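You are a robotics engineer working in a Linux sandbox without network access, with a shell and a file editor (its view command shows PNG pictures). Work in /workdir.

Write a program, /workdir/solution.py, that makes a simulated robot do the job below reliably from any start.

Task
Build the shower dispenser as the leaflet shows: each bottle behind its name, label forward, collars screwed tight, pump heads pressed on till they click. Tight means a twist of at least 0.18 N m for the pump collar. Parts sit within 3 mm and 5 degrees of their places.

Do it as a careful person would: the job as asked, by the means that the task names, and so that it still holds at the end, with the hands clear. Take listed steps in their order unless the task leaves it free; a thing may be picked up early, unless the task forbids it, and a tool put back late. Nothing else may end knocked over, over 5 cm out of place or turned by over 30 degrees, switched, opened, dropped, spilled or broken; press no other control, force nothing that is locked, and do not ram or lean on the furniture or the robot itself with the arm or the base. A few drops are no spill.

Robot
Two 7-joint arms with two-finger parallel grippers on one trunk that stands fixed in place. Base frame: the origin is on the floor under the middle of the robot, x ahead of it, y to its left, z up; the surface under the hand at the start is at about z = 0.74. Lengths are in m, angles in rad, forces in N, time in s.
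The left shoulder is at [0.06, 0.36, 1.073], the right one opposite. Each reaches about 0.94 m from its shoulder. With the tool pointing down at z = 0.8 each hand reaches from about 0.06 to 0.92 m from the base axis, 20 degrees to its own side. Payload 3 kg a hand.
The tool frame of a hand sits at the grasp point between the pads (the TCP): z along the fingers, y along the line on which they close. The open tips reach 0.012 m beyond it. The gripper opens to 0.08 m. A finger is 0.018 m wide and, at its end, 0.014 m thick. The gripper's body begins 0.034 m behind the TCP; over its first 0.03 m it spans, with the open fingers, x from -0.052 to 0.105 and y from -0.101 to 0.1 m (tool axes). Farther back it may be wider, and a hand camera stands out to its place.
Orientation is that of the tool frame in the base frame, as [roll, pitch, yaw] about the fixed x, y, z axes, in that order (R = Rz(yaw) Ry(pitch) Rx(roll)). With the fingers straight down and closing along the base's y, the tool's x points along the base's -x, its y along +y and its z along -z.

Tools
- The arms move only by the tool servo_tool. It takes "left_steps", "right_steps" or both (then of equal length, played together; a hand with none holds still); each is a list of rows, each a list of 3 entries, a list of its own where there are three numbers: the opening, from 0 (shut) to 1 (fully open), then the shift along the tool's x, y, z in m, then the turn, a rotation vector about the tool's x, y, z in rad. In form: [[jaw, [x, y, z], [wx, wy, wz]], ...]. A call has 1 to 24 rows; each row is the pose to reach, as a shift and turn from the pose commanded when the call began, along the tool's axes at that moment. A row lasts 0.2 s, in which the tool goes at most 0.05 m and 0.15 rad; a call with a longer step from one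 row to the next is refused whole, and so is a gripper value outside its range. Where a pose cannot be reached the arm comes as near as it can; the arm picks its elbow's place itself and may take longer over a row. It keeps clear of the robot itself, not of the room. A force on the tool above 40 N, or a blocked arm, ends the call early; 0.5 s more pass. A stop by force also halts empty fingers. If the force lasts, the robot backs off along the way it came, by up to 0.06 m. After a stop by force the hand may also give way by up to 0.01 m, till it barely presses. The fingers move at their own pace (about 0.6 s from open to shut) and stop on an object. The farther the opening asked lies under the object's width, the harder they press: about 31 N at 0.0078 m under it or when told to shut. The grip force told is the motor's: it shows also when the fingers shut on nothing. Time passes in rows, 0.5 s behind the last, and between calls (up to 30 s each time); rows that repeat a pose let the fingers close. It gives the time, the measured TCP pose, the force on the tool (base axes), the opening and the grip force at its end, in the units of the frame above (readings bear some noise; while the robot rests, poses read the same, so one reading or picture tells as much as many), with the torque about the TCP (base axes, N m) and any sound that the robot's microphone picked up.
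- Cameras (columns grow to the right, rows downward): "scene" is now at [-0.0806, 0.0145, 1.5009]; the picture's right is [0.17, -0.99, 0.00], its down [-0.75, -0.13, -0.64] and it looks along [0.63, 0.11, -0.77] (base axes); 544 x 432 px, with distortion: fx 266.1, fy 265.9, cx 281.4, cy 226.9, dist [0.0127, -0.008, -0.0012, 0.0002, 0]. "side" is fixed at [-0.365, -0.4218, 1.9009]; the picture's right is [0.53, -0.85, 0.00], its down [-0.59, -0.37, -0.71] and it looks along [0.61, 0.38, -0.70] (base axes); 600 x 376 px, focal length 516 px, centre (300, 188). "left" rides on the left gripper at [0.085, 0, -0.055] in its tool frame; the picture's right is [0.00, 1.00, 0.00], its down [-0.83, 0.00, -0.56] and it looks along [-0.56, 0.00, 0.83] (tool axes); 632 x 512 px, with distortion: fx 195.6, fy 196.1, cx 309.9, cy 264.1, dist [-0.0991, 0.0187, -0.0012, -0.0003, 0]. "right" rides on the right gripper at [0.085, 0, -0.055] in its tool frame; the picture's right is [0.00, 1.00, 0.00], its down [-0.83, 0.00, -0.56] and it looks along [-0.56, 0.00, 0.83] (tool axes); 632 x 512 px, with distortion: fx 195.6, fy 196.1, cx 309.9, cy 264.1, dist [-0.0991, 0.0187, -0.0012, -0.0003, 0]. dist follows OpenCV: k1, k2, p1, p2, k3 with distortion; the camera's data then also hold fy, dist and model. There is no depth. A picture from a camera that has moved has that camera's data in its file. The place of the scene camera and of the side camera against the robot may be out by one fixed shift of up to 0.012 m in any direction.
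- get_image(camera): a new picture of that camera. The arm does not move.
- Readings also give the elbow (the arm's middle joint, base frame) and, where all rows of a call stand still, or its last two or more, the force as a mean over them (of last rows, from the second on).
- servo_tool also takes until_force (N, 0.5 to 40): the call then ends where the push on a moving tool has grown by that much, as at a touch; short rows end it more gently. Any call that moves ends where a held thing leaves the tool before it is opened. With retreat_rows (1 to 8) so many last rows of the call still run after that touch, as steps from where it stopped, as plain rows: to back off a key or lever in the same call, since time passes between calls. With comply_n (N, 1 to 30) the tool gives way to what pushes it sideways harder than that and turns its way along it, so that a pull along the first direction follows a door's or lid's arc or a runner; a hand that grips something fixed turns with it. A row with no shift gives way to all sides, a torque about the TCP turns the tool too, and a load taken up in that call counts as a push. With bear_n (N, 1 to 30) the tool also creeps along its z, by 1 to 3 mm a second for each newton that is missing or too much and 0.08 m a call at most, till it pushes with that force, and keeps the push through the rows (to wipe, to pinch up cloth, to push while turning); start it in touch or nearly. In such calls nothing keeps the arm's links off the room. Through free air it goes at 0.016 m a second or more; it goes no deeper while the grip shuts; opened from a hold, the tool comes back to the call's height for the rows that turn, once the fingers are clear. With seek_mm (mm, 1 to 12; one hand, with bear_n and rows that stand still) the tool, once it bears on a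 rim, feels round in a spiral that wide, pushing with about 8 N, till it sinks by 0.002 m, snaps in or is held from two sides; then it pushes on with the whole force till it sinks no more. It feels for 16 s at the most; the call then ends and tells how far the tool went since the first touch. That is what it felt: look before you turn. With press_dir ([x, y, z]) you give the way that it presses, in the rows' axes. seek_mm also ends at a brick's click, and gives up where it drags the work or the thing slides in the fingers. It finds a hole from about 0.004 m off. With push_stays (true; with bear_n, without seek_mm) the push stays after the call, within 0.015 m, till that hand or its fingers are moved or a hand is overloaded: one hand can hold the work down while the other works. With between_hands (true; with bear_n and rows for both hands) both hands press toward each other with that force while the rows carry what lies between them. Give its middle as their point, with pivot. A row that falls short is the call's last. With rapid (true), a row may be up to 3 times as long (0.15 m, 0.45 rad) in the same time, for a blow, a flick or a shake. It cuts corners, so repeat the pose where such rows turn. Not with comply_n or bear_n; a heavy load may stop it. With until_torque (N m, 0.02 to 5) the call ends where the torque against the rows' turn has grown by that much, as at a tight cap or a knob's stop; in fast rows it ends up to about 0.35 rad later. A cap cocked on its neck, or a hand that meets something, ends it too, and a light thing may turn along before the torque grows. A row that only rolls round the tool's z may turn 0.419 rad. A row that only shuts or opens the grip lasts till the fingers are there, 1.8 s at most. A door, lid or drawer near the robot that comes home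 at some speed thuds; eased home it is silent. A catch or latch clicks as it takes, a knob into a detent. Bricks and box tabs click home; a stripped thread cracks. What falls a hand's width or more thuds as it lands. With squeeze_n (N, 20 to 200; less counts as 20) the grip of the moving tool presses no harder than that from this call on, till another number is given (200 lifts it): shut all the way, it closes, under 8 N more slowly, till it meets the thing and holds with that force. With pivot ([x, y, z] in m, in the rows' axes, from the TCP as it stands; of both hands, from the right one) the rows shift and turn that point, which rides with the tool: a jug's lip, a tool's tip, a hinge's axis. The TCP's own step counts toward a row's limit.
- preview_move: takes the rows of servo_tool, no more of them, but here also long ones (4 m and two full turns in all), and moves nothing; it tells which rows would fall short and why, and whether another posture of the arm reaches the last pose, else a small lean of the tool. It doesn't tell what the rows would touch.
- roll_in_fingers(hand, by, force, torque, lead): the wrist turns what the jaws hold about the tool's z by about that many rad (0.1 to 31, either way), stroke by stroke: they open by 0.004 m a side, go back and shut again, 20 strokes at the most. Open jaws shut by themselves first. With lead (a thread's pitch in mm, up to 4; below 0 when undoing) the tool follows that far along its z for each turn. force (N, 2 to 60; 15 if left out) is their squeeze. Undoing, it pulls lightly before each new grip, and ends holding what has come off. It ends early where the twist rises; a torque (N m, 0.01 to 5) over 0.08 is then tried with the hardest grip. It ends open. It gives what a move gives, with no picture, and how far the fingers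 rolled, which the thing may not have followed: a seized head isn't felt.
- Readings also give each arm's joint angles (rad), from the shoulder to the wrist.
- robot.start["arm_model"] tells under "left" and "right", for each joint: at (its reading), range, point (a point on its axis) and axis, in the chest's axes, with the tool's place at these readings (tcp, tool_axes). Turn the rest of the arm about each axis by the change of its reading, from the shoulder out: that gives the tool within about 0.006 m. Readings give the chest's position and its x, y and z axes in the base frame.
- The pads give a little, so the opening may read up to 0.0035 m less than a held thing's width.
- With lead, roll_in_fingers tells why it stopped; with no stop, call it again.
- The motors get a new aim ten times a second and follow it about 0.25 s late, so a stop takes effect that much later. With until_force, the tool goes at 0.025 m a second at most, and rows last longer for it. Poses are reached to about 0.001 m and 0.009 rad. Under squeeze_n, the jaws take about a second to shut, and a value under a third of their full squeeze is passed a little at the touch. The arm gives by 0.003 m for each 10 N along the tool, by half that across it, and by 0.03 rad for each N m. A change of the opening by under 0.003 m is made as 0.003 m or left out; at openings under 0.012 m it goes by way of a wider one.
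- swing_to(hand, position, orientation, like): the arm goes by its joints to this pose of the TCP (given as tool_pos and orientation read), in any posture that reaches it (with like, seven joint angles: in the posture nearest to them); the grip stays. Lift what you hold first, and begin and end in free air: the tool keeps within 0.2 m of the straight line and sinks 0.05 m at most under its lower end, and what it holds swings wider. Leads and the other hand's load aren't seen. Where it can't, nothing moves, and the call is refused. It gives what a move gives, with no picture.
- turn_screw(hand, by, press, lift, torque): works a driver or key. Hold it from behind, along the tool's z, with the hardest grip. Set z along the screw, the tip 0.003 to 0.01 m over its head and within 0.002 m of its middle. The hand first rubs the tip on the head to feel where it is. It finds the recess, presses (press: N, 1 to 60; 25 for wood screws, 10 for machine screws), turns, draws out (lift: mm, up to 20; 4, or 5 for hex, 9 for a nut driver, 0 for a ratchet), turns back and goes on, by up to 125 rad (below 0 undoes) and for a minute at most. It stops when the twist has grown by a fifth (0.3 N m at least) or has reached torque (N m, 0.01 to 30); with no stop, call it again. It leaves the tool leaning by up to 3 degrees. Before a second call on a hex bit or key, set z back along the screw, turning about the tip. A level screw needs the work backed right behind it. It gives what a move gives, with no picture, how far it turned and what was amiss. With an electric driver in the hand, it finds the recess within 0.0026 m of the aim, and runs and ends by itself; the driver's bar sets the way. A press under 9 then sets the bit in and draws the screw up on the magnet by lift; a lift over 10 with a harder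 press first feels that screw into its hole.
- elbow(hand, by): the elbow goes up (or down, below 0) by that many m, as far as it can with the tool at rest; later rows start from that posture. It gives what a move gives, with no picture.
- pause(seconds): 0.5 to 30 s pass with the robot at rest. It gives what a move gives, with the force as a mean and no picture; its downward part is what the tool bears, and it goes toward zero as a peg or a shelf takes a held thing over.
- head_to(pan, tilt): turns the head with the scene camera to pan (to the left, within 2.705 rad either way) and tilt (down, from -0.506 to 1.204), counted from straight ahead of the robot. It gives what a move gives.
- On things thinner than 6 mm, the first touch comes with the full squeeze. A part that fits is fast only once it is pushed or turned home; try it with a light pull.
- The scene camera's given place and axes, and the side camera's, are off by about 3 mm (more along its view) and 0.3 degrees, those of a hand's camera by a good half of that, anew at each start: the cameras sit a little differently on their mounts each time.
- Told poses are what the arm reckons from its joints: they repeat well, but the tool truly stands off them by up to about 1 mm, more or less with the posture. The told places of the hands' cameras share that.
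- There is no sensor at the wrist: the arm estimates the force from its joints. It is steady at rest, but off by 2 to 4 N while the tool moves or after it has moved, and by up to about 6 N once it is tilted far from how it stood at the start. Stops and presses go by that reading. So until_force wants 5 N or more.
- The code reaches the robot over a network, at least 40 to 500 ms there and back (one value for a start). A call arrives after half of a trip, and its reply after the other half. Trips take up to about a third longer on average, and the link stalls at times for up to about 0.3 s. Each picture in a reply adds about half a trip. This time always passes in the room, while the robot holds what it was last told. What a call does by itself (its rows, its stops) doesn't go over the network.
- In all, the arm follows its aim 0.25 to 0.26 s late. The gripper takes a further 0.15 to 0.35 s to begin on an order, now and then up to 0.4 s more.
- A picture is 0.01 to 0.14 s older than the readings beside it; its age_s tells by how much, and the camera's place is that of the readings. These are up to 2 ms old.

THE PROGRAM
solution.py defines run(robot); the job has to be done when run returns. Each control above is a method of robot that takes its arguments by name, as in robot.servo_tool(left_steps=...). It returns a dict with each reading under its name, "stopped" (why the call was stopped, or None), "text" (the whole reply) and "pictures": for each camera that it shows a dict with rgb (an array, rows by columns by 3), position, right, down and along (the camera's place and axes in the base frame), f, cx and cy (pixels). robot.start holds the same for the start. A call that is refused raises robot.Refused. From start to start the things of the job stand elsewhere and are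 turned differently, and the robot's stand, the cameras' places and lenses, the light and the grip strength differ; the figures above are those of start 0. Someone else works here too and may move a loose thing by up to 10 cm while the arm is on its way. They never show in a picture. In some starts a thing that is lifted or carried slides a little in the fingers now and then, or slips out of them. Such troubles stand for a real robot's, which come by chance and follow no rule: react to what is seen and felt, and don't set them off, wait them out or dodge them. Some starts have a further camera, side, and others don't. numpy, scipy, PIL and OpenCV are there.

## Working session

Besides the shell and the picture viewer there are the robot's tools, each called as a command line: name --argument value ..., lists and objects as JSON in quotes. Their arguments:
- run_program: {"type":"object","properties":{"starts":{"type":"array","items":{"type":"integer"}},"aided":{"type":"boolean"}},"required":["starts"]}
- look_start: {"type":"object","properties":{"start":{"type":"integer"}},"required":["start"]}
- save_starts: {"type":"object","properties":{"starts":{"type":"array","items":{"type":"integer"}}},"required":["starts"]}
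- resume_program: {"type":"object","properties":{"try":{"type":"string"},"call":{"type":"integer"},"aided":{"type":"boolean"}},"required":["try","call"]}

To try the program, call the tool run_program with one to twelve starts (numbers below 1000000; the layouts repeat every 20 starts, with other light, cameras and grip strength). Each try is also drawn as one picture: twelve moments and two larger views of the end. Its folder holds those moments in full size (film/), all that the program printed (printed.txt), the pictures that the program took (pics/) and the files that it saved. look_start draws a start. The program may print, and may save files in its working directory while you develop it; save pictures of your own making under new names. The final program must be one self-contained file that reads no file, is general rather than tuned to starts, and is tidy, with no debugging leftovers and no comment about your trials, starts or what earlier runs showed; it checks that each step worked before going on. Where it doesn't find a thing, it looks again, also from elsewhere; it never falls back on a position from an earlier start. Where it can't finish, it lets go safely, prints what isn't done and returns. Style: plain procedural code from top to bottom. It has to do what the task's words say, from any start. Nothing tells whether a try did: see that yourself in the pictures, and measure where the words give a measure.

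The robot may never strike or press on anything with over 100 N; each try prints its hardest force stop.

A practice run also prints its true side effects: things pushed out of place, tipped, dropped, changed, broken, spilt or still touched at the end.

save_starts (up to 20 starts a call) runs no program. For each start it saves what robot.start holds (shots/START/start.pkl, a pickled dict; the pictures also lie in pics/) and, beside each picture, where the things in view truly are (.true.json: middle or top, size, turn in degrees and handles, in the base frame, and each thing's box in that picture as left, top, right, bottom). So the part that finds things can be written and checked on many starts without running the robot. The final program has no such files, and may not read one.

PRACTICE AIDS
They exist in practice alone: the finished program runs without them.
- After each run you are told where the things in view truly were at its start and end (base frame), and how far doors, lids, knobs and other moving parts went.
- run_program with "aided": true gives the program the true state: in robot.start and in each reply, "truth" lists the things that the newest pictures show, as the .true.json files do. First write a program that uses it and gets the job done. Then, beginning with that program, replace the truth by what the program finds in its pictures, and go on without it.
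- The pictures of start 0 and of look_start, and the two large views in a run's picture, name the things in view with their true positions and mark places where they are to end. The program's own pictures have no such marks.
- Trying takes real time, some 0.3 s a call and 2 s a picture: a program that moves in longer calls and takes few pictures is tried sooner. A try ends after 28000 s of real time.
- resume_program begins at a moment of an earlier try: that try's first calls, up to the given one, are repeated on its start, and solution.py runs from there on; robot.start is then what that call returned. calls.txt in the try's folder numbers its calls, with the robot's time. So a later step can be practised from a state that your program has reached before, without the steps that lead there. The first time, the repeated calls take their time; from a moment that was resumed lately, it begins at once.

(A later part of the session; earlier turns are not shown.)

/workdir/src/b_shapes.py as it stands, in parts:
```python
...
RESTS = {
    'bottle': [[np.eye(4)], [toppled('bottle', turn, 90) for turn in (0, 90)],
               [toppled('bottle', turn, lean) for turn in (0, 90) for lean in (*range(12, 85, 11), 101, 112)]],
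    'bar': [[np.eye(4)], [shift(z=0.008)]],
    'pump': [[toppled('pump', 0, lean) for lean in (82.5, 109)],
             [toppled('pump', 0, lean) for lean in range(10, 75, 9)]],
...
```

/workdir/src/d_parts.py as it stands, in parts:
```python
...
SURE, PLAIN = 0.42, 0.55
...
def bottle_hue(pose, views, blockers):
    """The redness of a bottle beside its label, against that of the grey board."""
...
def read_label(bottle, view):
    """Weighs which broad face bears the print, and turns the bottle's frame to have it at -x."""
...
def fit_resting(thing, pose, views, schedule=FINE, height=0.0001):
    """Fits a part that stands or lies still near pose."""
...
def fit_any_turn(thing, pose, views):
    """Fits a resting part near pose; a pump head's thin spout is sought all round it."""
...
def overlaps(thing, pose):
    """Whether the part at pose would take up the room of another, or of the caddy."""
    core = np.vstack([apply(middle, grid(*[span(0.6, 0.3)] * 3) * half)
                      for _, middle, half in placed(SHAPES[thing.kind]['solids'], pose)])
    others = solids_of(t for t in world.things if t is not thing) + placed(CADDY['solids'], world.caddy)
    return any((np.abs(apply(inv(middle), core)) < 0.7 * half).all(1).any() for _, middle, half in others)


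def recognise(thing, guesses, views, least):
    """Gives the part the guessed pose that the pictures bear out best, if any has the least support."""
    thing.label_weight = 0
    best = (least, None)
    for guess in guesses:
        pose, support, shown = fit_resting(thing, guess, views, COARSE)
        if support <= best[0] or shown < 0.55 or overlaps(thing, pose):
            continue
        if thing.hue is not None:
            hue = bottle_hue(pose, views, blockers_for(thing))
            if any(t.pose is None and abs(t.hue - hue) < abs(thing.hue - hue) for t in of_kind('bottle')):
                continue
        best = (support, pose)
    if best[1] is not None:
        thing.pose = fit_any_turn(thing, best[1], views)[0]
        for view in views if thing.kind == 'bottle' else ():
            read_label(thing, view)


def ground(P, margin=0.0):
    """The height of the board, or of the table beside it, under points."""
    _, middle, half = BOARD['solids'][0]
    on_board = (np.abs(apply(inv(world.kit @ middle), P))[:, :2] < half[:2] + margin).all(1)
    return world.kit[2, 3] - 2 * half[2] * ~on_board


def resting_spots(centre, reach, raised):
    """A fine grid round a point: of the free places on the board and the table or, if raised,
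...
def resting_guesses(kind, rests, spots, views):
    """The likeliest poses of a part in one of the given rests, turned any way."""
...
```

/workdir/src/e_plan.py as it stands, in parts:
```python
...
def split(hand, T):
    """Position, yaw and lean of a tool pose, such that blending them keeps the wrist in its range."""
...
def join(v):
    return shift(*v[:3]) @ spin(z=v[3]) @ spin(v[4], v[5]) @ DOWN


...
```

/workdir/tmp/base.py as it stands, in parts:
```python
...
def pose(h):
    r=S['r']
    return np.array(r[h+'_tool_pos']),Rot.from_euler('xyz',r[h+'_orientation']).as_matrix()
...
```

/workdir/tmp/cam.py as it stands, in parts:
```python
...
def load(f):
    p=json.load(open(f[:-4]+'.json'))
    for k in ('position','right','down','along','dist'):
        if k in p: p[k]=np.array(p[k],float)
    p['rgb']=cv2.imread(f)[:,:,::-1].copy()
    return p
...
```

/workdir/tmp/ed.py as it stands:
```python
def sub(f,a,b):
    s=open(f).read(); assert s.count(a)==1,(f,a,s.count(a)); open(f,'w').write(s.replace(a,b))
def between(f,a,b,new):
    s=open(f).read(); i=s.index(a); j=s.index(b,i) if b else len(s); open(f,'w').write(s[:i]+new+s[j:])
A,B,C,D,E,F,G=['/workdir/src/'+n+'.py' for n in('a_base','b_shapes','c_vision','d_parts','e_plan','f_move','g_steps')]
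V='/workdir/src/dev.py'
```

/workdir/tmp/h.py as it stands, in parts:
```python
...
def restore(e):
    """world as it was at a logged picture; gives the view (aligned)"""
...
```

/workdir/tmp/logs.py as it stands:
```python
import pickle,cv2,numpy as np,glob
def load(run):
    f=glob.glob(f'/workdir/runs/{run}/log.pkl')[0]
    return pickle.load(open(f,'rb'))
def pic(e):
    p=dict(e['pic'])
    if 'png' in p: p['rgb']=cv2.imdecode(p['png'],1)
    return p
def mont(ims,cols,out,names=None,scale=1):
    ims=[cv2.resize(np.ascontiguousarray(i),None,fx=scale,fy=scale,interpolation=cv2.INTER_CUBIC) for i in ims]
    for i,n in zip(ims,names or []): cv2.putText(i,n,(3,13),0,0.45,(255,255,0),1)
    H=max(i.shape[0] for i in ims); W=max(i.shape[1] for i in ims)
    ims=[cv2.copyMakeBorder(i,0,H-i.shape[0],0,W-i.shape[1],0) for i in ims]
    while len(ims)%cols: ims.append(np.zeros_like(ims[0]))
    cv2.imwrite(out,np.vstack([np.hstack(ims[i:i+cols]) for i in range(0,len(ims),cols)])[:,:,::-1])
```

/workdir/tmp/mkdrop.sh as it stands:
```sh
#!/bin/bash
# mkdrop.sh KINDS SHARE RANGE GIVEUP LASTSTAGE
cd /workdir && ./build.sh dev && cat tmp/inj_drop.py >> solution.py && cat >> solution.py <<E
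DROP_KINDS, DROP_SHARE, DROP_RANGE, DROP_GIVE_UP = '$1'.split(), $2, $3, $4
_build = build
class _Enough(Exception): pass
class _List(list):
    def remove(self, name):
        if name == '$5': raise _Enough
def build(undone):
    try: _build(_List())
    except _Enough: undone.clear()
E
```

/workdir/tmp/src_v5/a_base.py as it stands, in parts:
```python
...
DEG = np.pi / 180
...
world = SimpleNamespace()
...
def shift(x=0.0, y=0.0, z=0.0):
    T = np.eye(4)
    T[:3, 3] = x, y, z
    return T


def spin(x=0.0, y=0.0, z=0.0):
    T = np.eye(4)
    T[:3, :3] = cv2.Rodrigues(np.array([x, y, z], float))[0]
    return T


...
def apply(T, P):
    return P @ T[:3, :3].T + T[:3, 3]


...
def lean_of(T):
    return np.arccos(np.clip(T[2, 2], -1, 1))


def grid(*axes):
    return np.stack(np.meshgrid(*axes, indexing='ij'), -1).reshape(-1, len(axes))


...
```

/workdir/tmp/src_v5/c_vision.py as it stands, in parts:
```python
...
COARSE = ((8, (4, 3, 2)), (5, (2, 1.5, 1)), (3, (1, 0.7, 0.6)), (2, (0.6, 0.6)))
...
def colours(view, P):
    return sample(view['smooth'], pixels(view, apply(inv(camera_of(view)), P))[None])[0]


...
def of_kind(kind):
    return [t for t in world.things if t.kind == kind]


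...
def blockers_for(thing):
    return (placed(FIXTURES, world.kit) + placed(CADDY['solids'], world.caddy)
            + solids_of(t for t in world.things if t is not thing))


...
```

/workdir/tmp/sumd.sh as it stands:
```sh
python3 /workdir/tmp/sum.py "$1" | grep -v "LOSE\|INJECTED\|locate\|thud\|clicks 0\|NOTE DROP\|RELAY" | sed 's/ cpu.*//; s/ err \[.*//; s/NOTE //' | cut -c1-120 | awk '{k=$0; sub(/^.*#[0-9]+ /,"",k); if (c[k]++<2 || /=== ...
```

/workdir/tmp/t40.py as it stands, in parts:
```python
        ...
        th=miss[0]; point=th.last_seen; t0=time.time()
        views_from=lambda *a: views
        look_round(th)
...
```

View /workdir/tmp/m.png

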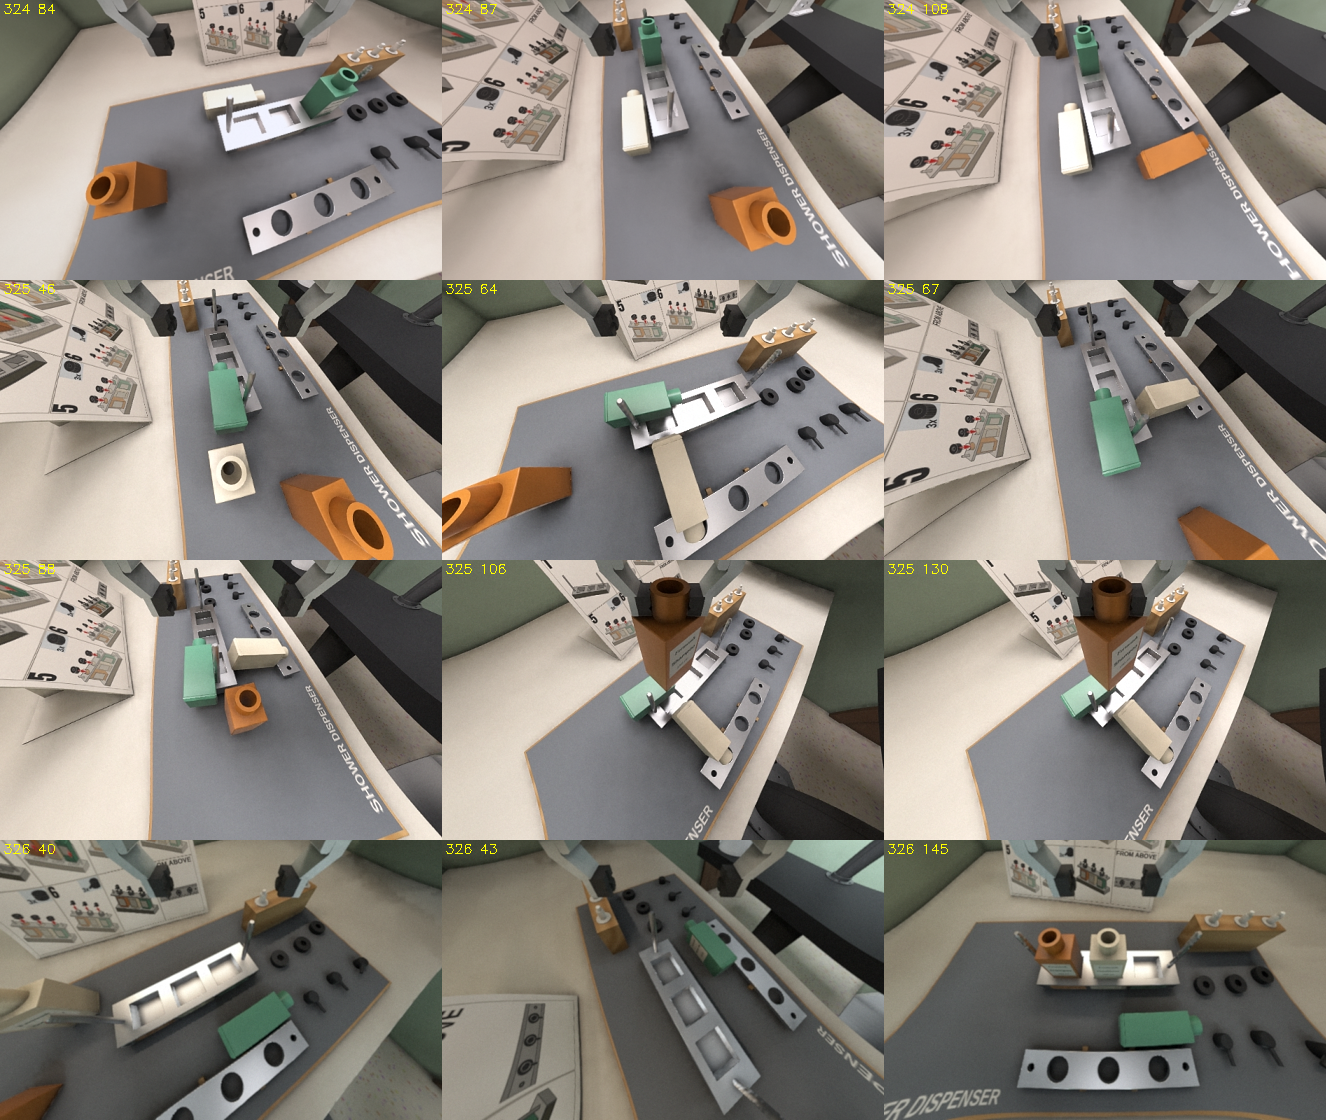

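```bash
cd /workdir/tmp && sed -i 's/        views_from=lambda \*a: views/        import h; h.views_from=lambda *a: views/' t40.py
timeout 560 python3 t40.py '039_*' m > o1.txt & timeout 560 python3 t40.py '038_start325,038_start320' m2 > o2.txt; wait; cat o1.txt o2.txt | sed 's/array//g'
```

```text
039_start324 61 bottle [ 47. 141.  58.] yaw -0 lean 0 sup 0.69 shown 1.71 lab 0.5 1s [(([ 47., 141.,  59.]), -91.0, 0)]
039_start325 43 bottle [ 80. 102.  22.] yaw 32 lean 92 sup 0.65 shown 1.83 lab 0.3 5s [(([ 81., 101.,  23.]), 164.0, 90)]
039_start326 40 bottle [  6. -41.  88.] yaw -11 lean 0 sup 0.67 shown 1.64 lab 0.3 1s [(([  6., -41.,  88.]), -101.0, 0)]
039_start328 41 bottle [-43. 170.  18.] yaw 27 lean 89 sup 0.67 shown 1.63 lab 1.3 5s [(([-35., 333.,  23.]), 91.0, 90), (([-46., 167.,  19.]), -36.0, 90)]
039_start329 43 bottle [-58.  58.  44.] yaw -98 lean 119 sup 0.55 shown 2.09 lab 0.0 89s [(([-61.,  59.,  40.]), 0.0, 119)]
039_start330 40 bottle [ 60. 289.  58.] yaw 1 lean 0 sup 0.69 shown 1.99 lab 0.3 1s [(([ 60., 288.,  58.]), -90.0, 0)]
039_start331 65 bottle [84. 66. 18.] yaw -39 lean 92 sup 0.45 shown 1.82 lab 1.3 102s [(([105.,  65.,  20.]), -93.0, 90)]
039_start333 41 bottle [69. 43. 23.] yaw 1 lean 92 sup 0.67 shown 1.91 lab 0.2 7s [(([68., 44., 23.]), -17.0, 90)]
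038_start320 65 bottle [16. 45. 88.] yaw 2 lean 0 sup 0.67 shown 1.70 lab 0.4 2s [(([15., 45., 88.]), -88.0, 0)]
038_start320 110 bottle [-19. 194.  58.] yaw 171 lean 0 sup 0.69 shown 1.98 lab 0.0 1s [(([-19., 193.,  58.]), -98.0, 0)]
038_start320 159 bar [-74.  -3.   4.] yaw 3 lean 1 sup 0.80 shown 2.00 lab 0.0 2s [(([-75.,  -3.,   4.]), -87.0, 180)]
038_start325 43 bottle [27. 84. 49.] yaw -80 lean 93 sup 0.60 shown 2.01 lab 1.6 7s [(([25., 84., 49.]), -6.0, 90)]
038_start325 64 bottle [-89.  72.  41.] yaw -91 lean 103 sup 0.72 shown 1.72 lab 0.0 47s [(([-91.,  72.,  39.]), -180.0, 104)]
038_start325 85 bottle [-20. 168.  58.] yaw -0 lean 0 sup 0.76 shown 1.99 lab 0.0 1s [(([-21., 168.,  58.]), -90.0, 0), (([-91.,  72.,  39.]), -180.0, 104)]
```

View /workdir/tmp/m.png

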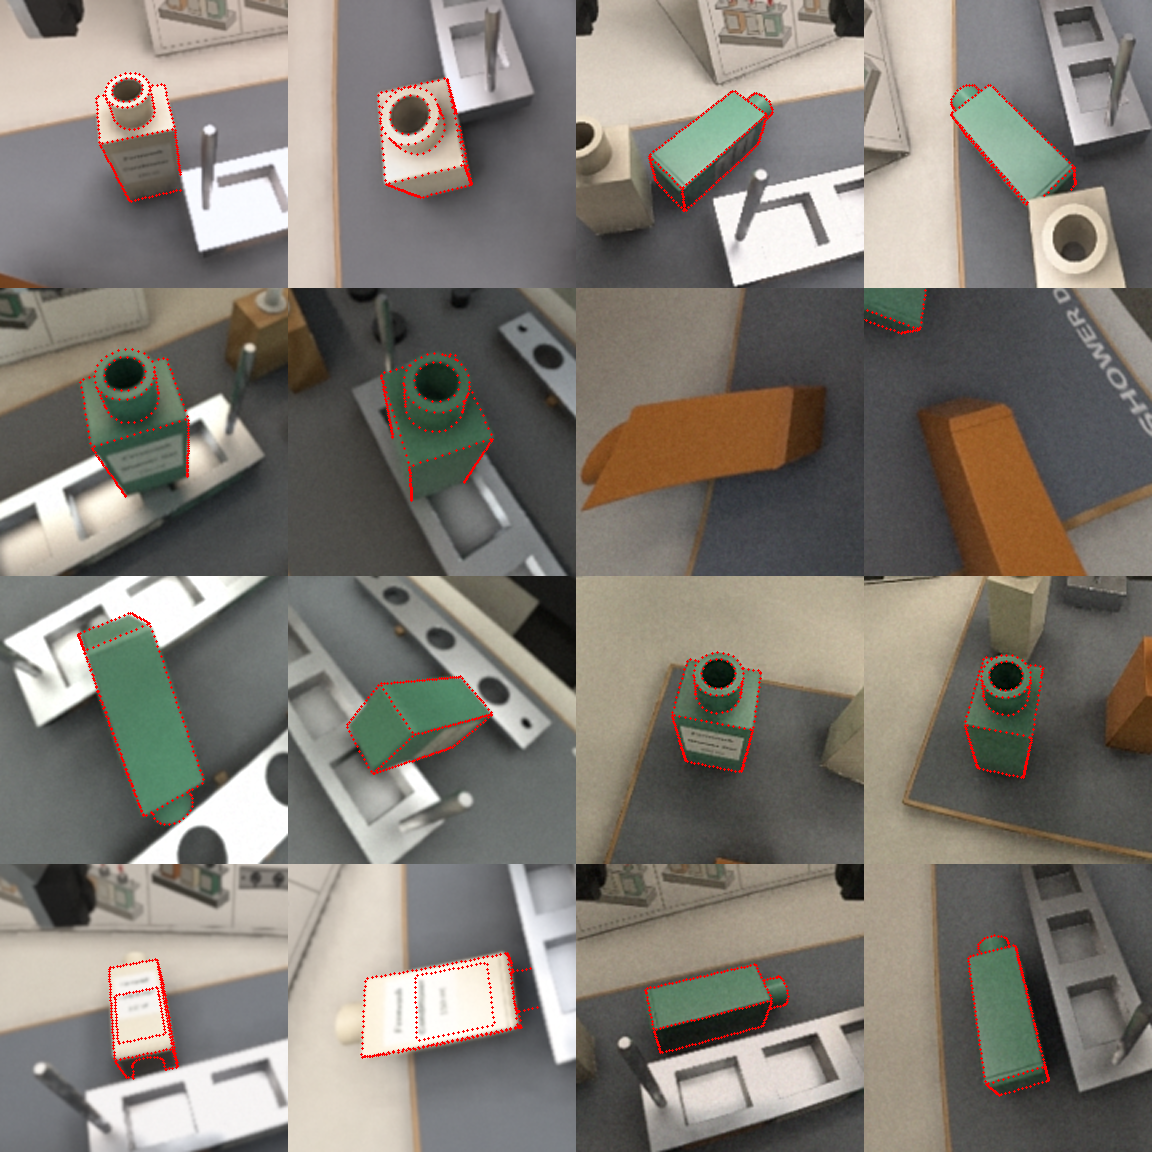

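```bash
cd /workdir/tmp && cat > t44.py <<'E'
from h import *
def mis(pose,views):
    points=apply(pose,np.array([[0,0,0.086],[0,0,0.11]]))
    return np.mean([np.abs(np.diff(np.log(colours(view,points)+10),axis=0)).max() for view in views])
for d in sorted(glob.glob('/workdir/runs/03[789]_*')+glob.glob('/workdir/runs/02[2-9]_*')):
    if not os.path.exists(d+'/log.pkl') or ('LOSE bottle' not in open(d+'/log.txt').read()): continue
    run=d.split('/')[-1]; L=load(run); P=[e for e in L if 'pic' in e]
    R=[e for e in P if 'look_round' in e['tag']]
    for a,b in list(zip(R[::2],R[1::2]))[:3]:
        views=[restore(a),restore(b)]
        miss=[t for t in world.things if t.pose is None]
        if not miss or miss[0].kind!='bottle' or not b['truth']: continue
        th=miss[0]
        if not any(e['tilt']>80 for e in b['truth'] if 'bottle' in e['name']): continue
        recognise(th,resting_guesses('bottle',RESTS['bottle'][1],resting_spots(th.last_seen,.17,False),views),views,SURE)
        if th.pose is None: continue
        err=min(norm(apply(th.pose,np.array([0,0,.056]))-e['centre']) for e in b['truth'] if 'bottle' in e['name'])
        print(run[:3],run[-3:],'err %.0f  %.2f %.2f'%(err*1000,mis(th.pose,views),mis(th.pose@shift(z=.0948)@spin(x=np.pi),views)),end=' | ',flush=True)
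E
timeout 570 python3 t44.py
```

```text
022 t62 err 2  0.35 0.38 | 022 t69 err 2  0.60 0.63 | 022 t70 err 3  0.06 0.90 | 022 t72 err 2  0.17 0.44 | 022 t72 err 4  0.29 0.44 | 022 t72 err 2  0.14 0.44 | 022 t73 err 2  0.04 0.75 | 037 321 err 2  0.15 0.96 | 037 324 err 2  0.16 0.61 | 037 325 err 3  0.24 0.50 | 038 321 err 1  0.17 0.50 | 038 324 err 2  0.11 0.70 | 038 324 err 2  0.09 0.64 | 038 325 err 3  0.09 0.16 | 038 326 err 2  0.10 0.54 | 039 325 err 1  0.07 0.91 | 039 328 err 3  0.09 0.46 | 039 331 err 3  0.13 0.88 | 039 333 err 2  0.23 0.53 | 
```

```bash
cd /workdir/tmp && python3 - <<'E'
from ed import *
sub(D,'''def recognise(thing, guesses, views, least):''','''def neck_first(pose, views):
    """A lying bottle's pose, turned end for end if its colour goes on past its foot rather than into its neck."""
    axis = apply(pose, grid([0], [0], [-0.015, 0.009, 0.086, 0.11]))
    shades = np.log(np.array([colours(view, axis) for view in views]) + 10)
    at_foot, _, at_neck = np.abs(np.diff(shades, axis=1)).max(2).mean(0)
    return pose @ shift(z=0.0948) @ spin(x=np.pi) if at_neck > at_foot + 0.25 else pose


def recognise(thing, guesses, views, least):''')
between(D,"    thing.label_weight = 0\n    best = (least","def ground(P",'''    thing.label_weight, best = 0, None
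    for guess in guesses:
        pose, support, shown = fit_resting(thing, guess, views, COARSE)
        if support <= least or shown < 0.55 or overlaps(thing, pose):
            continue
        if thing.hue is not None:
            hue = bottle_hue(pose, views, blockers_for(thing))
            if any(t.slot is None and abs(t.hue - hue) + 0.1 * (t.pose is not None) < abs(thing.hue - hue)
                   for t in of_kind('bottle')):
                continue
        least, best = support, pose
    if best is None:
        return
    if thing.kind == 'bottle' and lean_of(best) > 60 * DEG:
        best = neck_first(best, views)
    thing.pose = fit_any_turn(thing, best, views)[0]
    for view in views if thing.kind == 'bottle' else ():
        read_label(thing, view)


''')
E
grep -h "found bottle" ../runs/03[5-9]_*/log.txt | sed 's/.*) //' | awk '{printf "%s ", $1} NR%3==0 {printf "| "}'; echo
cat > t45.py <<'E'
from h import *
out=[]
for d in sorted(glob.glob('/workdir/runs/03[789]_*')+glob.glob('/workdir/runs/02[2-9]_*')):
    if not os.path.exists(d+'/log.pkl') or ('LOSE bottle' not in open(d+'/log.txt').read()): continue
    run=d.split('/')[-1]; L=load(run); P=[e for e in L if 'pic' in e]
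    R=[i for i,e in enumerate(P) if 'look_round' in e['tag']]
    for i in R[::2]:
        views=[restore(P[i]),restore(P[i+1])]
        miss=[t for t in world.things if t.pose is None]
        if not miss or miss[0].kind!='bottle': continue
        th=miss[0]; hue=th.hue; th.hue=None
        for r in RESTS['bottle'][:2]:
            for raised in (0,1):
                if th.pose is None: recognise(th,resting_guesses('bottle',r,resting_spots(th.last_seen,.17,raised),views),views,.45)
        if th.pose is not None: out.append((round(hue,2),round(bottle_hue(th.pose,views,blockers_for(th)),2)))
print(' '.join('%.2f>%.2f'%o for o in sorted(out)))
E
timeout 570 python3 t45.py
```

```text
0.42 0.07 -0.29 | 0.43 -0.26 0.07 | -0.34 0.42 0.09 | 0.36 -0.35 0.07 | 0.38 -0.33 0.09 | 0.4 -0.27 0.08 | 0.43 0.09 -0.28 | 0.41 -0.3 0.08 | 0.38 -0.27 0.02 | 0.4 0.08 -0.28 | -0.35 0.42 0.09 | 0.41 0.08 -0.29 | 0.37 -0.28 0.09 | 0.41 -0.29 0.08 | 0.4 -0.32 0.07 | 0.46 0.09 -0.32 | 0.37 -0.31 0.07 | 0.42 -0.31 0.07 | 0.38 -0.31 0.06 | 0.41 -0.34 0.06 | 0.38 -0.29 0.09 | 0.4 -0.29 0.08 | 0.46 0.09 -0.32 | 0.38 0.08 -0.3 | 0.41 -0.31 0.08 | 0.38 -0.32 0.06 | 0.38 -0.31 0.07 | 0.42 -0.31 0.07 | 0.38 -0.32 0.06 | -0.36 0.42 0.1 | 0.39 -0.32 0.08 | 0.4 0.07 -0.37 | 0.42 -0.24 0.09 | 0.42 -0.28 0.08 | 
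-0.37>-0.33 -0.36>-0.35 -0.35>-0.23 -0.34>-0.15 -0.32>-0.42 -0.32>-0.33 -0.32>-0.28 -0.32>-0.27 -0.32>-0.23 -0.31>-0.24 -0.31>-0.22 -0.31>-0.22 -0.30>-0.34 -0.30>-0.30 -0.30>-0.29 -0.30>-0.27 -0.28>-0.34 -0.28>-0.28 -0.26>-0.20 0.06>0.06 0.07>0.05 0.07>0.05 0.07>0.07 0.08>0.00 0.08>0.08 0.08>0.09 0.08>0.09 0.09>0.06 0.09>0.07 0.09>0.07 0.09>0.08 0.38>0.34 0.38>0.39 0.38>0.42 0.40>0.39 0.41>0.29 0.46>0.35 0.46>0.36
```

```bash
cd /workdir/tmp && (timeout 500 python3 t40.py '039_start331' m > o1.txt & timeout 500 python3 t40.py '039_start328,039_start333,039_start324' m2 > o2.txt; wait); cat o1.txt o2.txt | sed 's/array//g'; cd .. && tmp/mkdrop.sh 'bottle bar' 0.55 '(0.15, 0.95)' 1 'locking bar' && python3 -m pyflakes solution.py 2>&1 | head -5
```

```text
039_start331 65 bottle [105.  66.  18.] yaw -35 lean 88 sup 0.42 shown 1.98 lab 1.5 97s [(([105.,  65.,  20.]), -93.0, 90)]
039_start324 61 bottle [ 47. 141.  58.] yaw -0 lean 0 sup 0.69 shown 1.71 lab 0.5 1s [(([ 47., 141.,  59.]), -91.0, 0)]
039_start328 41 bottle [-43. 170.  18.] yaw 27 lean 89 sup 0.67 shown 1.63 lab 1.3 6s [(([-35., 333.,  23.]), 91.0, 90), (([-46., 167.,  19.]), -36.0, 90)]
039_start333 41 bottle [69. 43. 23.] yaw 1 lean 92 sup 0.67 shown 1.91 lab 0.2 7s [(([68., 44., 23.]), -17.0, 90)]
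1790 solution.py
python3.13: No module named pyflakes
```

run_program --starts '[325,326,328,329,331,333]' --aided true

```text
start 325: the program ran to its end; ended at 115 s after 49 calls; force stops 0; side effects: none; picture: runs/040_start325/film.png
truly, at the start (base frame, m): locking bar middle [0.47, 0.05, 0.764], turned -90.0 degrees; square shampoo bottle middle [0.57, 0.3, 0.81], turned -90.0 degrees; dispenser pump middle [0.67, -0.13, 0.808], turned -90.0 degrees; square conditioner bottle middle [0.658, 0.238, 0.81], turned 87.0 degrees; dispenser pump middle [0.67, -0.19, 0.808], turned -90.0 degrees; square shower gel bottle middle [0.665, 0.316, 0.81], turned 37.0 degrees; dispenser pump middle [0.67, -0.25, 0.808], turned -90.0 degrees; pump collar middle [0.581, -0.107, 0.759], turned -55.0 degrees; pump head middle [0.486, -0.125, 0.761], turned -90.0 degrees; pump collar middle [0.58, -0.191, 0.759], turned -90.0 degrees; pump head middle [0.486, -0.191, 0.761], turned -90.0 degrees; pump collar middle [0.595, -0.246, 0.759], turned -169.0 degrees; pump head middle [0.486, -0.257, 0.761], turned -90.0 degrees; letter box lock of flat 7 middle [0.612, -0.56, 0.99], turned to 0.0 degrees (shut 0.0, open 90.0); letter flap of flat 7 middle [0.712, -0.546, 1.04], turned to -0.0 degrees (shut 0.0, open 80.0); letter box door of flat 7 middle [0.712, -0.546, 1.007], turned to 0.0 degrees (shut 0.0, open 88.0)
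truly, at the end (base frame, m): locking bar middle [0.47, 0.05, 0.764], turned -90.0 degrees; square shampoo bottle middle [0.57, 0.3, 0.81], turned -90.0 degrees; dispenser pump middle [0.67, -0.13, 0.808], turned -90.0 degrees; square conditioner bottle middle [0.658, 0.238, 0.81], turned 87.0 degrees; dispenser pump middle [0.67, -0.19, 0.808], turned -90.0 degrees; square shower gel bottle middle [0.772, 0.161, 0.767], turned 155.0 degrees; dispenser pump middle [0.67, -0.25, 0.808], turned -90.0 degrees; pump collar middle [0.581, -0.107, 0.759], turned -55.0 degrees; pump head middle [0.486, -0.125, 0.761], turned -90.0 degrees; pump collar middle [0.58, -0.191, 0.759], turned -90.0 degrees; pump head middle [0.486, -0.191, 0.761], turned -90.0 degrees; pump collar middle [0.595, -0.246, 0.759], turned -169.0 degrees; pump head middle [0.486, -0.257, 0.761], turned -90.0 degrees; dispenser caddy middle [0.61, 0.05, 0.817], turned -90.0 degrees; grey work board middle [0.58, 0.05, 0.786], turned -90.0 degrees; letter flap of flat 8 middle [0.442, -0.546, 1.04], turned to -0.0 degrees (shut 0.0, open 80.0)
truly, parts that move: letter box lock of flat 7 turns from 0 (shut) to 90 (open) degrees: 0 at the start, 0 to 0 on the way, 0 at the end; letter flap of flat 7 turns from 0 (shut) to 80 (open) degrees: -0 at the start, -0 to -0 on the way, -0 at the end; letter box door of flat 7 turns from 0 (shut) to 88 (open) degrees: 0 at the start, 0 to 0 on the way, 0 at the end; letter flap of flat 8 turns from 0 (shut) to 80 (open) degrees: -0 at the start, -0 to -0 on the way, -0 at the end; letter box door of flat 8 turns from 0 (shut) to 88 (open) degrees: 0 at the start, 0 to 0 on the way, 0 at the end; letter box door of flat 6 turns from 0 (shut) to 88 (open) degrees: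 0 at the start, 0 to 0 on the way, 0 at the end
CRASH TypeError("<lambda>() got an unexpected keyword argument 'thorough'")

start 326: the program ran to its end; ended at 93 s after 43 calls; force stops 0; side effects: none; picture: runs/040_start326/film.png
truly, at the start (base frame, m): locking bar middle [0.47, 0.05, 0.764], turned -90.0 degrees; square shampoo bottle middle [0.57, 0.281, 0.81], turned 150.0 degrees; dispenser pump middle [0.67, -0.13, 0.808], turned -90.0 degrees; square conditioner bottle middle [0.67, 0.23, 0.81], turned -90.0 degrees; dispenser pump middle [0.67, -0.19, 0.808], turned -90.0 degrees; square shower gel bottle middle [0.675, 0.333, 0.81], turned 125.0 degrees; dispenser pump middle [0.67, -0.25, 0.808], turned -90.0 degrees; pump collar middle [0.58, -0.125, 0.759], turned -90.0 degrees; pump head middle [0.486, -0.125, 0.761], turned -90.0 degrees; pump collar middle [0.58, -0.191, 0.759], turned -90.0 degrees; pump head middle [0.486, -0.191, 0.761], turned -90.0 degrees; pump collar middle [0.594, -0.259, 0.759], turned 91.0 degrees; pump head middle [0.479, -0.262, 0.761], turned -155.0 degrees; letter box lock of flat 5 middle [0.612, -0.56, 1.115], turned to 0.0 degrees (shut 0.0, open 90.0); letter box lock of flat 7 middle [0.612, -0.56, 0.99], turned to 0.0 degrees (shut 0.0, open 90.0); letter flap of flat 7 middle [0.712, -0.546, 1.04], turned to -0.0 degrees (shut 0.0, open 80.0)
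truly, at the end (base frame, m): locking bar middle [0.47, 0.05, 0.764], turned -90.0 degrees; square shampoo bottle middle [0.57, 0.281, 0.81], turned 150.0 degrees; dispenser pump middle [0.67, -0.13, 0.808], turned -90.0 degrees; square conditioner bottle middle [0.67, 0.23, 0.81], turned -90.0 degrees; dispenser pump middle [0.67, -0.19, 0.808], turned -90.0 degrees; square shower gel bottle middle [0.552, -0.046, 0.789], turned -70.0 degrees; dispenser pump middle [0.67, -0.25, 0.808], turned -90.0 degrees; pump collar middle [0.58, -0.125, 0.759], turned -90.0 degrees; pump head middle [0.486, -0.125, 0.761], turned -90.0 degrees; pump collar middle [0.58, -0.191, 0.759], turned -90.0 degrees; pump head middle [0.486, -0.191, 0.761], turned -90.0 degrees; pump collar middle [0.594, -0.259, 0.759], turned 91.0 degrees; pump head middle [0.479, -0.262, 0.761], turned -155.0 degrees; dispenser caddy middle [0.61, 0.05, 0.817], turned -90.0 degrees; grey work board middle [0.58, 0.05, 0.786], turned -90.0 degrees; letter flap of flat 8 middle [0.442, -0.546, 1.04], turned to -0.0 degrees (shut 0.0, open 80.0)
truly, parts that move: letter box lock of flat 5 turns from 0 (shut) to 90 (open) degrees: 0 at the start, 0 to 0 on the way, 0 at the end; letter box lock of flat 7 turns from 0 (shut) to 90 (open) degrees: 0 at the start, 0 to 0 on the way, 0 at the end; letter flap of flat 7 turns from 0 (shut) to 80 (open) degrees: -0 at the start, -0 to -0 on the way, -0 at the end; letter flap of flat 8 turns from 0 (shut) to 80 (open) degrees: -0 at the start, -0 to -0 on the way, -0 at the end; letter box door of flat 8 turns from 0 (shut) to 88 (open) degrees: 0 at the start, 0 to 0 on the way, 0 at the end; letter box door of flat 6 turns from 0 (shut) to 88 (open) degrees: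 0 at the start, 0 to 0 on the way, 0 at the end
CRASH TypeError("<lambda>() got an unexpected keyword argument 'thorough'")

start 328: the program ran to its end; ended at 91 s after 44 calls; force stops 0; side effects: none; picture: runs/040_start328/film.png
truly, at the start (base frame, m): locking bar middle [0.52, 0.0, 0.764], turned -90.0 degrees; square shampoo bottle middle [0.62, 0.25, 0.81], turned -90.0 degrees; dispenser pump middle [0.72, -0.18, 0.808], turned -90.0 degrees; square conditioner bottle middle [0.72, 0.18, 0.81], turned -90.0 degrees; dispenser pump middle [0.72, -0.24, 0.808], turned -90.0 degrees; square shower gel bottle middle [0.737, 0.309, 0.81], turned -176.0 degrees; dispenser pump middle [0.72, -0.3, 0.808], turned -90.0 degrees; pump collar middle [0.63, -0.175, 0.759], turned -90.0 degrees; pump head middle [0.554, -0.151, 0.761], turned 123.0 degrees; pump collar middle [0.63, -0.241, 0.759], turned -90.0 degrees; pump head middle [0.536, -0.241, 0.761], turned -90.0 degrees; pump collar middle [0.63, -0.307, 0.759], turned -90.0 degrees; pump head middle [0.536, -0.307, 0.761], turned -90.0 degrees; letter flap of flat 8 middle [0.492, -0.596, 1.04], turned to -0.0 degrees (shut 0.0, open 80.0); letter box door of flat 8 middle [0.492, -0.596, 1.007], turned to 0.0 degrees (shut 0.0, open 88.0); dispenser caddy middle [0.66, 0.0, 0.817], turned -90.0 degrees
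truly, at the end (base frame, m): locking bar middle [0.52, 0.0, 0.764], turned -90.0 degrees; square shampoo bottle middle [0.62, 0.25, 0.81], turned -90.0 degrees; dispenser pump middle [0.72, -0.18, 0.808], turned -90.0 degrees; square conditioner bottle middle [0.72, 0.18, 0.81], turned -90.0 degrees; dispenser pump middle [0.72, -0.24, 0.808], turned -90.0 degrees; square shower gel bottle middle [0.623, 0.191, 0.771], turned -62.0 degrees; dispenser pump middle [0.72, -0.3, 0.808], turned -90.0 degrees; pump collar middle [0.63, -0.175, 0.759], turned -90.0 degrees; pump head middle [0.554, -0.151, 0.761], turned 123.0 degrees; pump collar middle [0.63, -0.241, 0.759], turned -90.0 degrees; pump head middle [0.536, -0.241, 0.761], turned -90.0 degrees; pump collar middle [0.63, -0.307, 0.759], turned -90.0 degrees; pump head middle [0.536, -0.307, 0.761], turned -90.0 degrees; dispenser caddy middle [0.66, 0.0, 0.817], turned -90.0 degrees; grey work board middle [0.63, 0.0, 0.786], turned -90.0 degrees; letter flap of flat 8 middle [0.492, -0.596, 1.04], turned to -0.0 degrees (shut 0.0, open 80.0)
truly, parts that move: letter flap of flat 8 turns from 0 (shut) to 80 (open) degrees: -0 at the start, -0 to -0 on the way, -0 at the end; letter box door of flat 8 turns from 0 (shut) to 88 (open) degrees: 0 at the start, 0 to 0 on the way, 0 at the end; letter box door of flat 6 turns from 0 (shut) to 88 (open) degrees: 0 at the start, 0 to 0 on the way, 0 at the end
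CRASH TypeError("<lambda>() got an unexpected keyword argument 'thorough'")

start 329: the program ran to its end; ended at 104 s after 46 calls; force stops 0; side effects: none; picture: runs/040_start329/film.png
truly, at the start (base frame, m): locking bar middle [0.42, -0.05, 0.764], turned -90.0 degrees; square shampoo bottle middle [0.52, 0.2, 0.81], turned -90.0 degrees; dispenser pump middle [0.62, -0.23, 0.808], turned -90.0 degrees; square conditioner bottle middle [0.62, 0.13, 0.81], turned -90.0 degrees; dispenser pump middle [0.62, -0.29, 0.808], turned -90.0 degrees; square shower gel bottle middle [0.606, 0.257, 0.81], turned -123.0 degrees; dispenser pump middle [0.62, -0.35, 0.808], turned -90.0 degrees; pump collar middle [0.53, -0.225, 0.759], turned -90.0 degrees; pump head middle [0.462, -0.229, 0.761], turned 6.0 degrees; pump collar middle [0.521, -0.306, 0.759], turned 14.0 degrees; pump head middle [0.461, -0.282, 0.761], turned 176.0 degrees; pump collar middle [0.53, -0.357, 0.759], turned -90.0 degrees; pump head middle [0.436, -0.357, 0.761], turned -90.0 degrees; dispenser caddy middle [0.56, -0.05, 0.817], turned -90.0 degrees; letter box door of flat 6 middle [0.392, -0.646, 1.132], turned to 0.0 degrees (shut 0.0, open 88.0); letter flap of flat 8 middle [0.392, -0.646, 1.04], turned to -0.0 degrees (shut 0.0, open 80.0)
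truly, at the end (base frame, m): locking bar middle [0.42, -0.05, 0.764], turned -90.0 degrees; square shampoo bottle middle [0.52, 0.2, 0.81], turned -90.0 degrees; dispenser pump middle [0.62, -0.23, 0.808], turned -90.0 degrees; square conditioner bottle middle [0.62, 0.13, 0.81], turned -90.0 degrees; dispenser pump middle [0.62, -0.29, 0.808], turned -90.0 degrees; square shower gel bottle middle [0.695, -0.019, 0.775], turned 8.0 degrees; dispenser pump middle [0.62, -0.35, 0.808], turned -90.0 degrees; pump collar middle [0.53, -0.225, 0.759], turned -90.0 degrees; pump head middle [0.462, -0.229, 0.761], turned 6.0 degrees; pump collar middle [0.521, -0.306, 0.759], turned 14.0 degrees; pump head middle [0.461, -0.282, 0.761], turned 176.0 degrees; pump collar middle [0.53, -0.357, 0.759], turned -90.0 degrees; pump head middle [0.436, -0.357, 0.761], turned -90.0 degrees; dispenser caddy middle [0.56, -0.05, 0.817], turned -90.0 degrees; grey work board middle [0.53, -0.05, 0.786], turned -90.0 degrees; letter flap of flat 8 middle [0.392, -0.646, 1.04], turned to -0.0 degrees (shut 0.0, open 80.0)
truly, parts that move: letter box door of flat 6 turns from 0 (shut) to 88 (open) degrees: 0 at the start, 0 to 0 on the way, 0 at the end; letter flap of flat 8 turns from 0 (shut) to 80 (open) degrees: -0 at the start, -0 to -0 on the way, -0 at the end; letter box door of flat 8 turns from 0 (shut) to 88 (open) degrees: 0 at the start, 0 to 0 on the way, 0 at the end; letter box lock of flat 7 turns from 0 (shut) to 90 (open) degrees: 0 at the start, 0 to 0 on the way, 0 at the end; letter flap of flat 7 turns from 0 (shut) to 80 (open) degrees: -0 at the start, -0 to -0 on the way, -0 at the end
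CRASH TypeError("<lambda>() got an unexpected keyword argument 'thorough'")

start 331: the program ran to its end; ended at 135 s after 68 calls; force stops 0; side effects: none; picture: runs/040_start331/film.png
truly, at the start (base frame, m): locking bar middle [0.52, 0.1, 0.764], turned -90.0 degrees; square shampoo bottle middle [0.624, 0.316, 0.81], turned -69.0 degrees; dispenser pump middle [0.72, -0.08, 0.808], turned -90.0 degrees; square conditioner bottle middle [0.701, 0.282, 0.81], turned -113.0 degrees; dispenser pump middle [0.72, -0.14, 0.808], turned -90.0 degrees; square shower gel bottle middle [0.706, 0.368, 0.81], turned -146.0 degrees; dispenser pump middle [0.72, -0.2, 0.808], turned -90.0 degrees; pump collar middle [0.63, -0.075, 0.759], turned -90.0 degrees; pump head middle [0.536, -0.075, 0.761], turned -90.0 degrees; pump collar middle [0.63, -0.141, 0.759], turned -90.0 degrees; pump head middle [0.536, -0.141, 0.761], turned -90.0 degrees; pump collar middle [0.63, -0.207, 0.759], turned -90.0 degrees; pump head middle [0.536, -0.207, 0.761], turned -90.0 degrees; letter flap of flat 8 middle [0.492, -0.496, 1.04], turned to -0.0 degrees (shut 0.0, open 80.0); letter box door of flat 8 middle [0.492, -0.496, 1.007], turned to 0.0 degrees (shut 0.0, open 88.0); letter box door of flat 6 middle [0.492, -0.496, 1.132], turned to 0.0 degrees (shut 0.0, open 88.0)
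truly, at the end (base frame, m): locking bar middle [0.52, 0.1, 0.764], turned -90.0 degrees; square shampoo bottle middle [0.624, 0.316, 0.81], turned -69.0 degrees; dispenser pump middle [0.72, -0.08, 0.808], turned -90.0 degrees; square conditioner bottle middle [0.602, 0.167, 0.79], turned -91.0 degrees; dispenser pump middle [0.72, -0.14, 0.808], turned -90.0 degrees; square shower gel bottle middle [0.661, 0.032, 0.817], turned -90.0 degrees; dispenser pump middle [0.72, -0.2, 0.808], turned -90.0 degrees; pump collar middle [0.63, -0.075, 0.759], turned -90.0 degrees; pump head middle [0.536, -0.075, 0.761], turned -90.0 degrees; pump collar middle [0.63, -0.141, 0.759], turned -90.0 degrees; pump head middle [0.536, -0.141, 0.761], turned -90.0 degrees; pump collar middle [0.63, -0.207, 0.759], turned -90.0 degrees; pump head middle [0.536, -0.207, 0.761], turned -90.0 degrees; dispenser caddy middle [0.66, 0.1, 0.817], turned -90.0 degrees; grey work board middle [0.63, 0.1, 0.786], turned -90.0 degrees; letter flap of flat 8 middle [0.492, -0.496, 1.04], turned to -0.0 degrees (shut 0.0, open 80.0)
truly, parts that move: letter flap of flat 8 turns from 0 (shut) to 80 (open) degrees: -0 at the start, -0 to -0 on the way, -0 at the end; letter box door of flat 8 turns from 0 (shut) to 88 (open) degrees: 0 at the start, 0 to 0 on the way, 0 at the end; letter box door of flat 6 turns from 0 (shut) to 88 (open) degrees: 0 at the start, 0 to 0 on the way, 0 at the end; letter box door of flat 7 turns from 0 (shut) to 88 (open) degrees: 0 at the start, 0 to 0 on the way, 0 at the end
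CRASH TypeError("<lambda>() got an unexpected keyword argument 'thorough'")

start 333: the program ran to its end; ended at 88 s after 44 calls; force stops 0; side effects: none; picture: runs/040_start333/film.png
truly, at the start (base frame, m): locking bar middle [0.57, 0.05, 0.764], turned -90.0 degrees; square shampoo bottle middle [0.67, 0.3, 0.81], turned -90.0 degrees; dispenser pump middle [0.77, -0.13, 0.808], turned -90.0 degrees; square conditioner bottle middle [0.77, 0.23, 0.81], turned -90.0 degrees; dispenser pump middle [0.77, -0.19, 0.808], turned -90.0 degrees; square shower gel bottle middle [0.758, 0.331, 0.81], turned 162.0 degrees; dispenser pump middle [0.77, -0.25, 0.808], turned -90.0 degrees; pump collar middle [0.68, -0.125, 0.759], turned -90.0 degrees; pump head middle [0.615, -0.102, 0.761], turned 139.0 degrees; pump collar middle [0.68, -0.191, 0.759], turned -90.0 degrees; pump head middle [0.586, -0.191, 0.761], turned -90.0 degrees; pump collar middle [0.693, -0.272, 0.759], turned -60.0 degrees; pump head middle [0.586, -0.257, 0.761], turned -90.0 degrees; letter flap of flat 8 middle [0.542, -0.546, 1.04], turned to -0.0 degrees (shut 0.0, open 80.0); letter box door of flat 8 middle [0.542, -0.546, 1.007], turned to 0.0 degrees (shut 0.0, open 88.0); dispenser caddy middle [0.71, 0.05, 0.817], turned -90.0 degrees
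truly, at the end (base frame, m): locking bar middle [0.57, 0.05, 0.764], turned -90.0 degrees; square shampoo bottle middle [0.67, 0.3, 0.81], turned -90.0 degrees; dispenser pump middle [0.77, -0.13, 0.808], turned -90.0 degrees; square conditioner bottle middle [0.77, 0.23, 0.81], turned -90.0 degrees; dispenser pump middle [0.77, -0.19, 0.808], turned -90.0 degrees; square shower gel bottle middle [0.788, -0.043, 0.786], turned 156.0 degrees; dispenser pump middle [0.77, -0.25, 0.808], turned -90.0 degrees; pump collar middle [0.68, -0.125, 0.759], turned -90.0 degrees; pump head middle [0.615, -0.102, 0.761], turned 139.0 degrees; pump collar middle [0.68, -0.191, 0.759], turned -90.0 degrees; pump head middle [0.586, -0.191, 0.761], turned -90.0 degrees; pump collar middle [0.693, -0.272, 0.759], turned -60.0 degrees; pump head middle [0.586, -0.257, 0.761], turned -90.0 degrees; dispenser caddy middle [0.71, 0.05, 0.817], turned -90.0 degrees; grey work board middle [0.68, 0.05, 0.786], turned -90.0 degrees; letter flap of flat 8 middle [0.542, -0.546, 1.04], turned to -0.0 degrees (shut 0.0, open 80.0)
truly, parts that move: letter flap of flat 8 turns from 0 (shut) to 80 (open) degrees: -0 at the start, -0 to -0 on the way, -0 at the end; letter box door of flat 8 turns from 0 (shut) to 88 (open) degrees: 0 at the start, 0 to 0 on the way, 0 at the end; letter box door of flat 6 turns from 0 (shut) to 88 (open) degrees: 0 at the start, 0 to 0 on the way, 0 at the end
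CRASH TypeError("<lambda>() got an unexpected keyword argument 'thorough'")
```

```bash
cd /workdir; sh tmp/sumd.sh '040_*'
```

```text
===== 040_start325 115 #49  END
  [bottle 0] Traceback (most recent call last):
  [bottle 0] Traceback (most recent call last):
  [bottle 0] TypeError: <lambda>() got an unexpected keyword argument 'thorough'
===== 040_start326 93 #43  END
  [bottle 0] Traceback (most recent call last):
  [bottle 0] Traceback (most recent call last):
  [bottle 0] TypeError: <lambda>() got an unexpected keyword argument 'thorough'
===== 040_start328 91 #44  END
  [bottle 0] Traceback (most recent call last):
  [bottle 0] Traceback (most recent call last):
  [bottle 0] TypeError: <lambda>() got an unexpected keyword argument 'thorough'
===== 040_start329 103 #46  END
  [bottle 0] Traceback (most recent call last):
  [bottle 0] Traceback (most recent call last):
  [bottle 0] TypeError: <lambda>() got an unexpected keyword argument 'thorough'
===== 040_start331 134 #68  END
  [bottle 1] Traceback (most recent call last):
  [bottle 1] Traceback (most recent call last):
  [bottle 1] TypeError: <lambda>() got an unexpected keyword argument 'thorough'
===== 040_start333 88 #44  END
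  [bottle 0] Traceback (most recent call last):
  [bottle 0] Traceback (most recent call last):
  [bottle 0] TypeError: <lambda>() got an unexpected keyword argument 'thorough'
```

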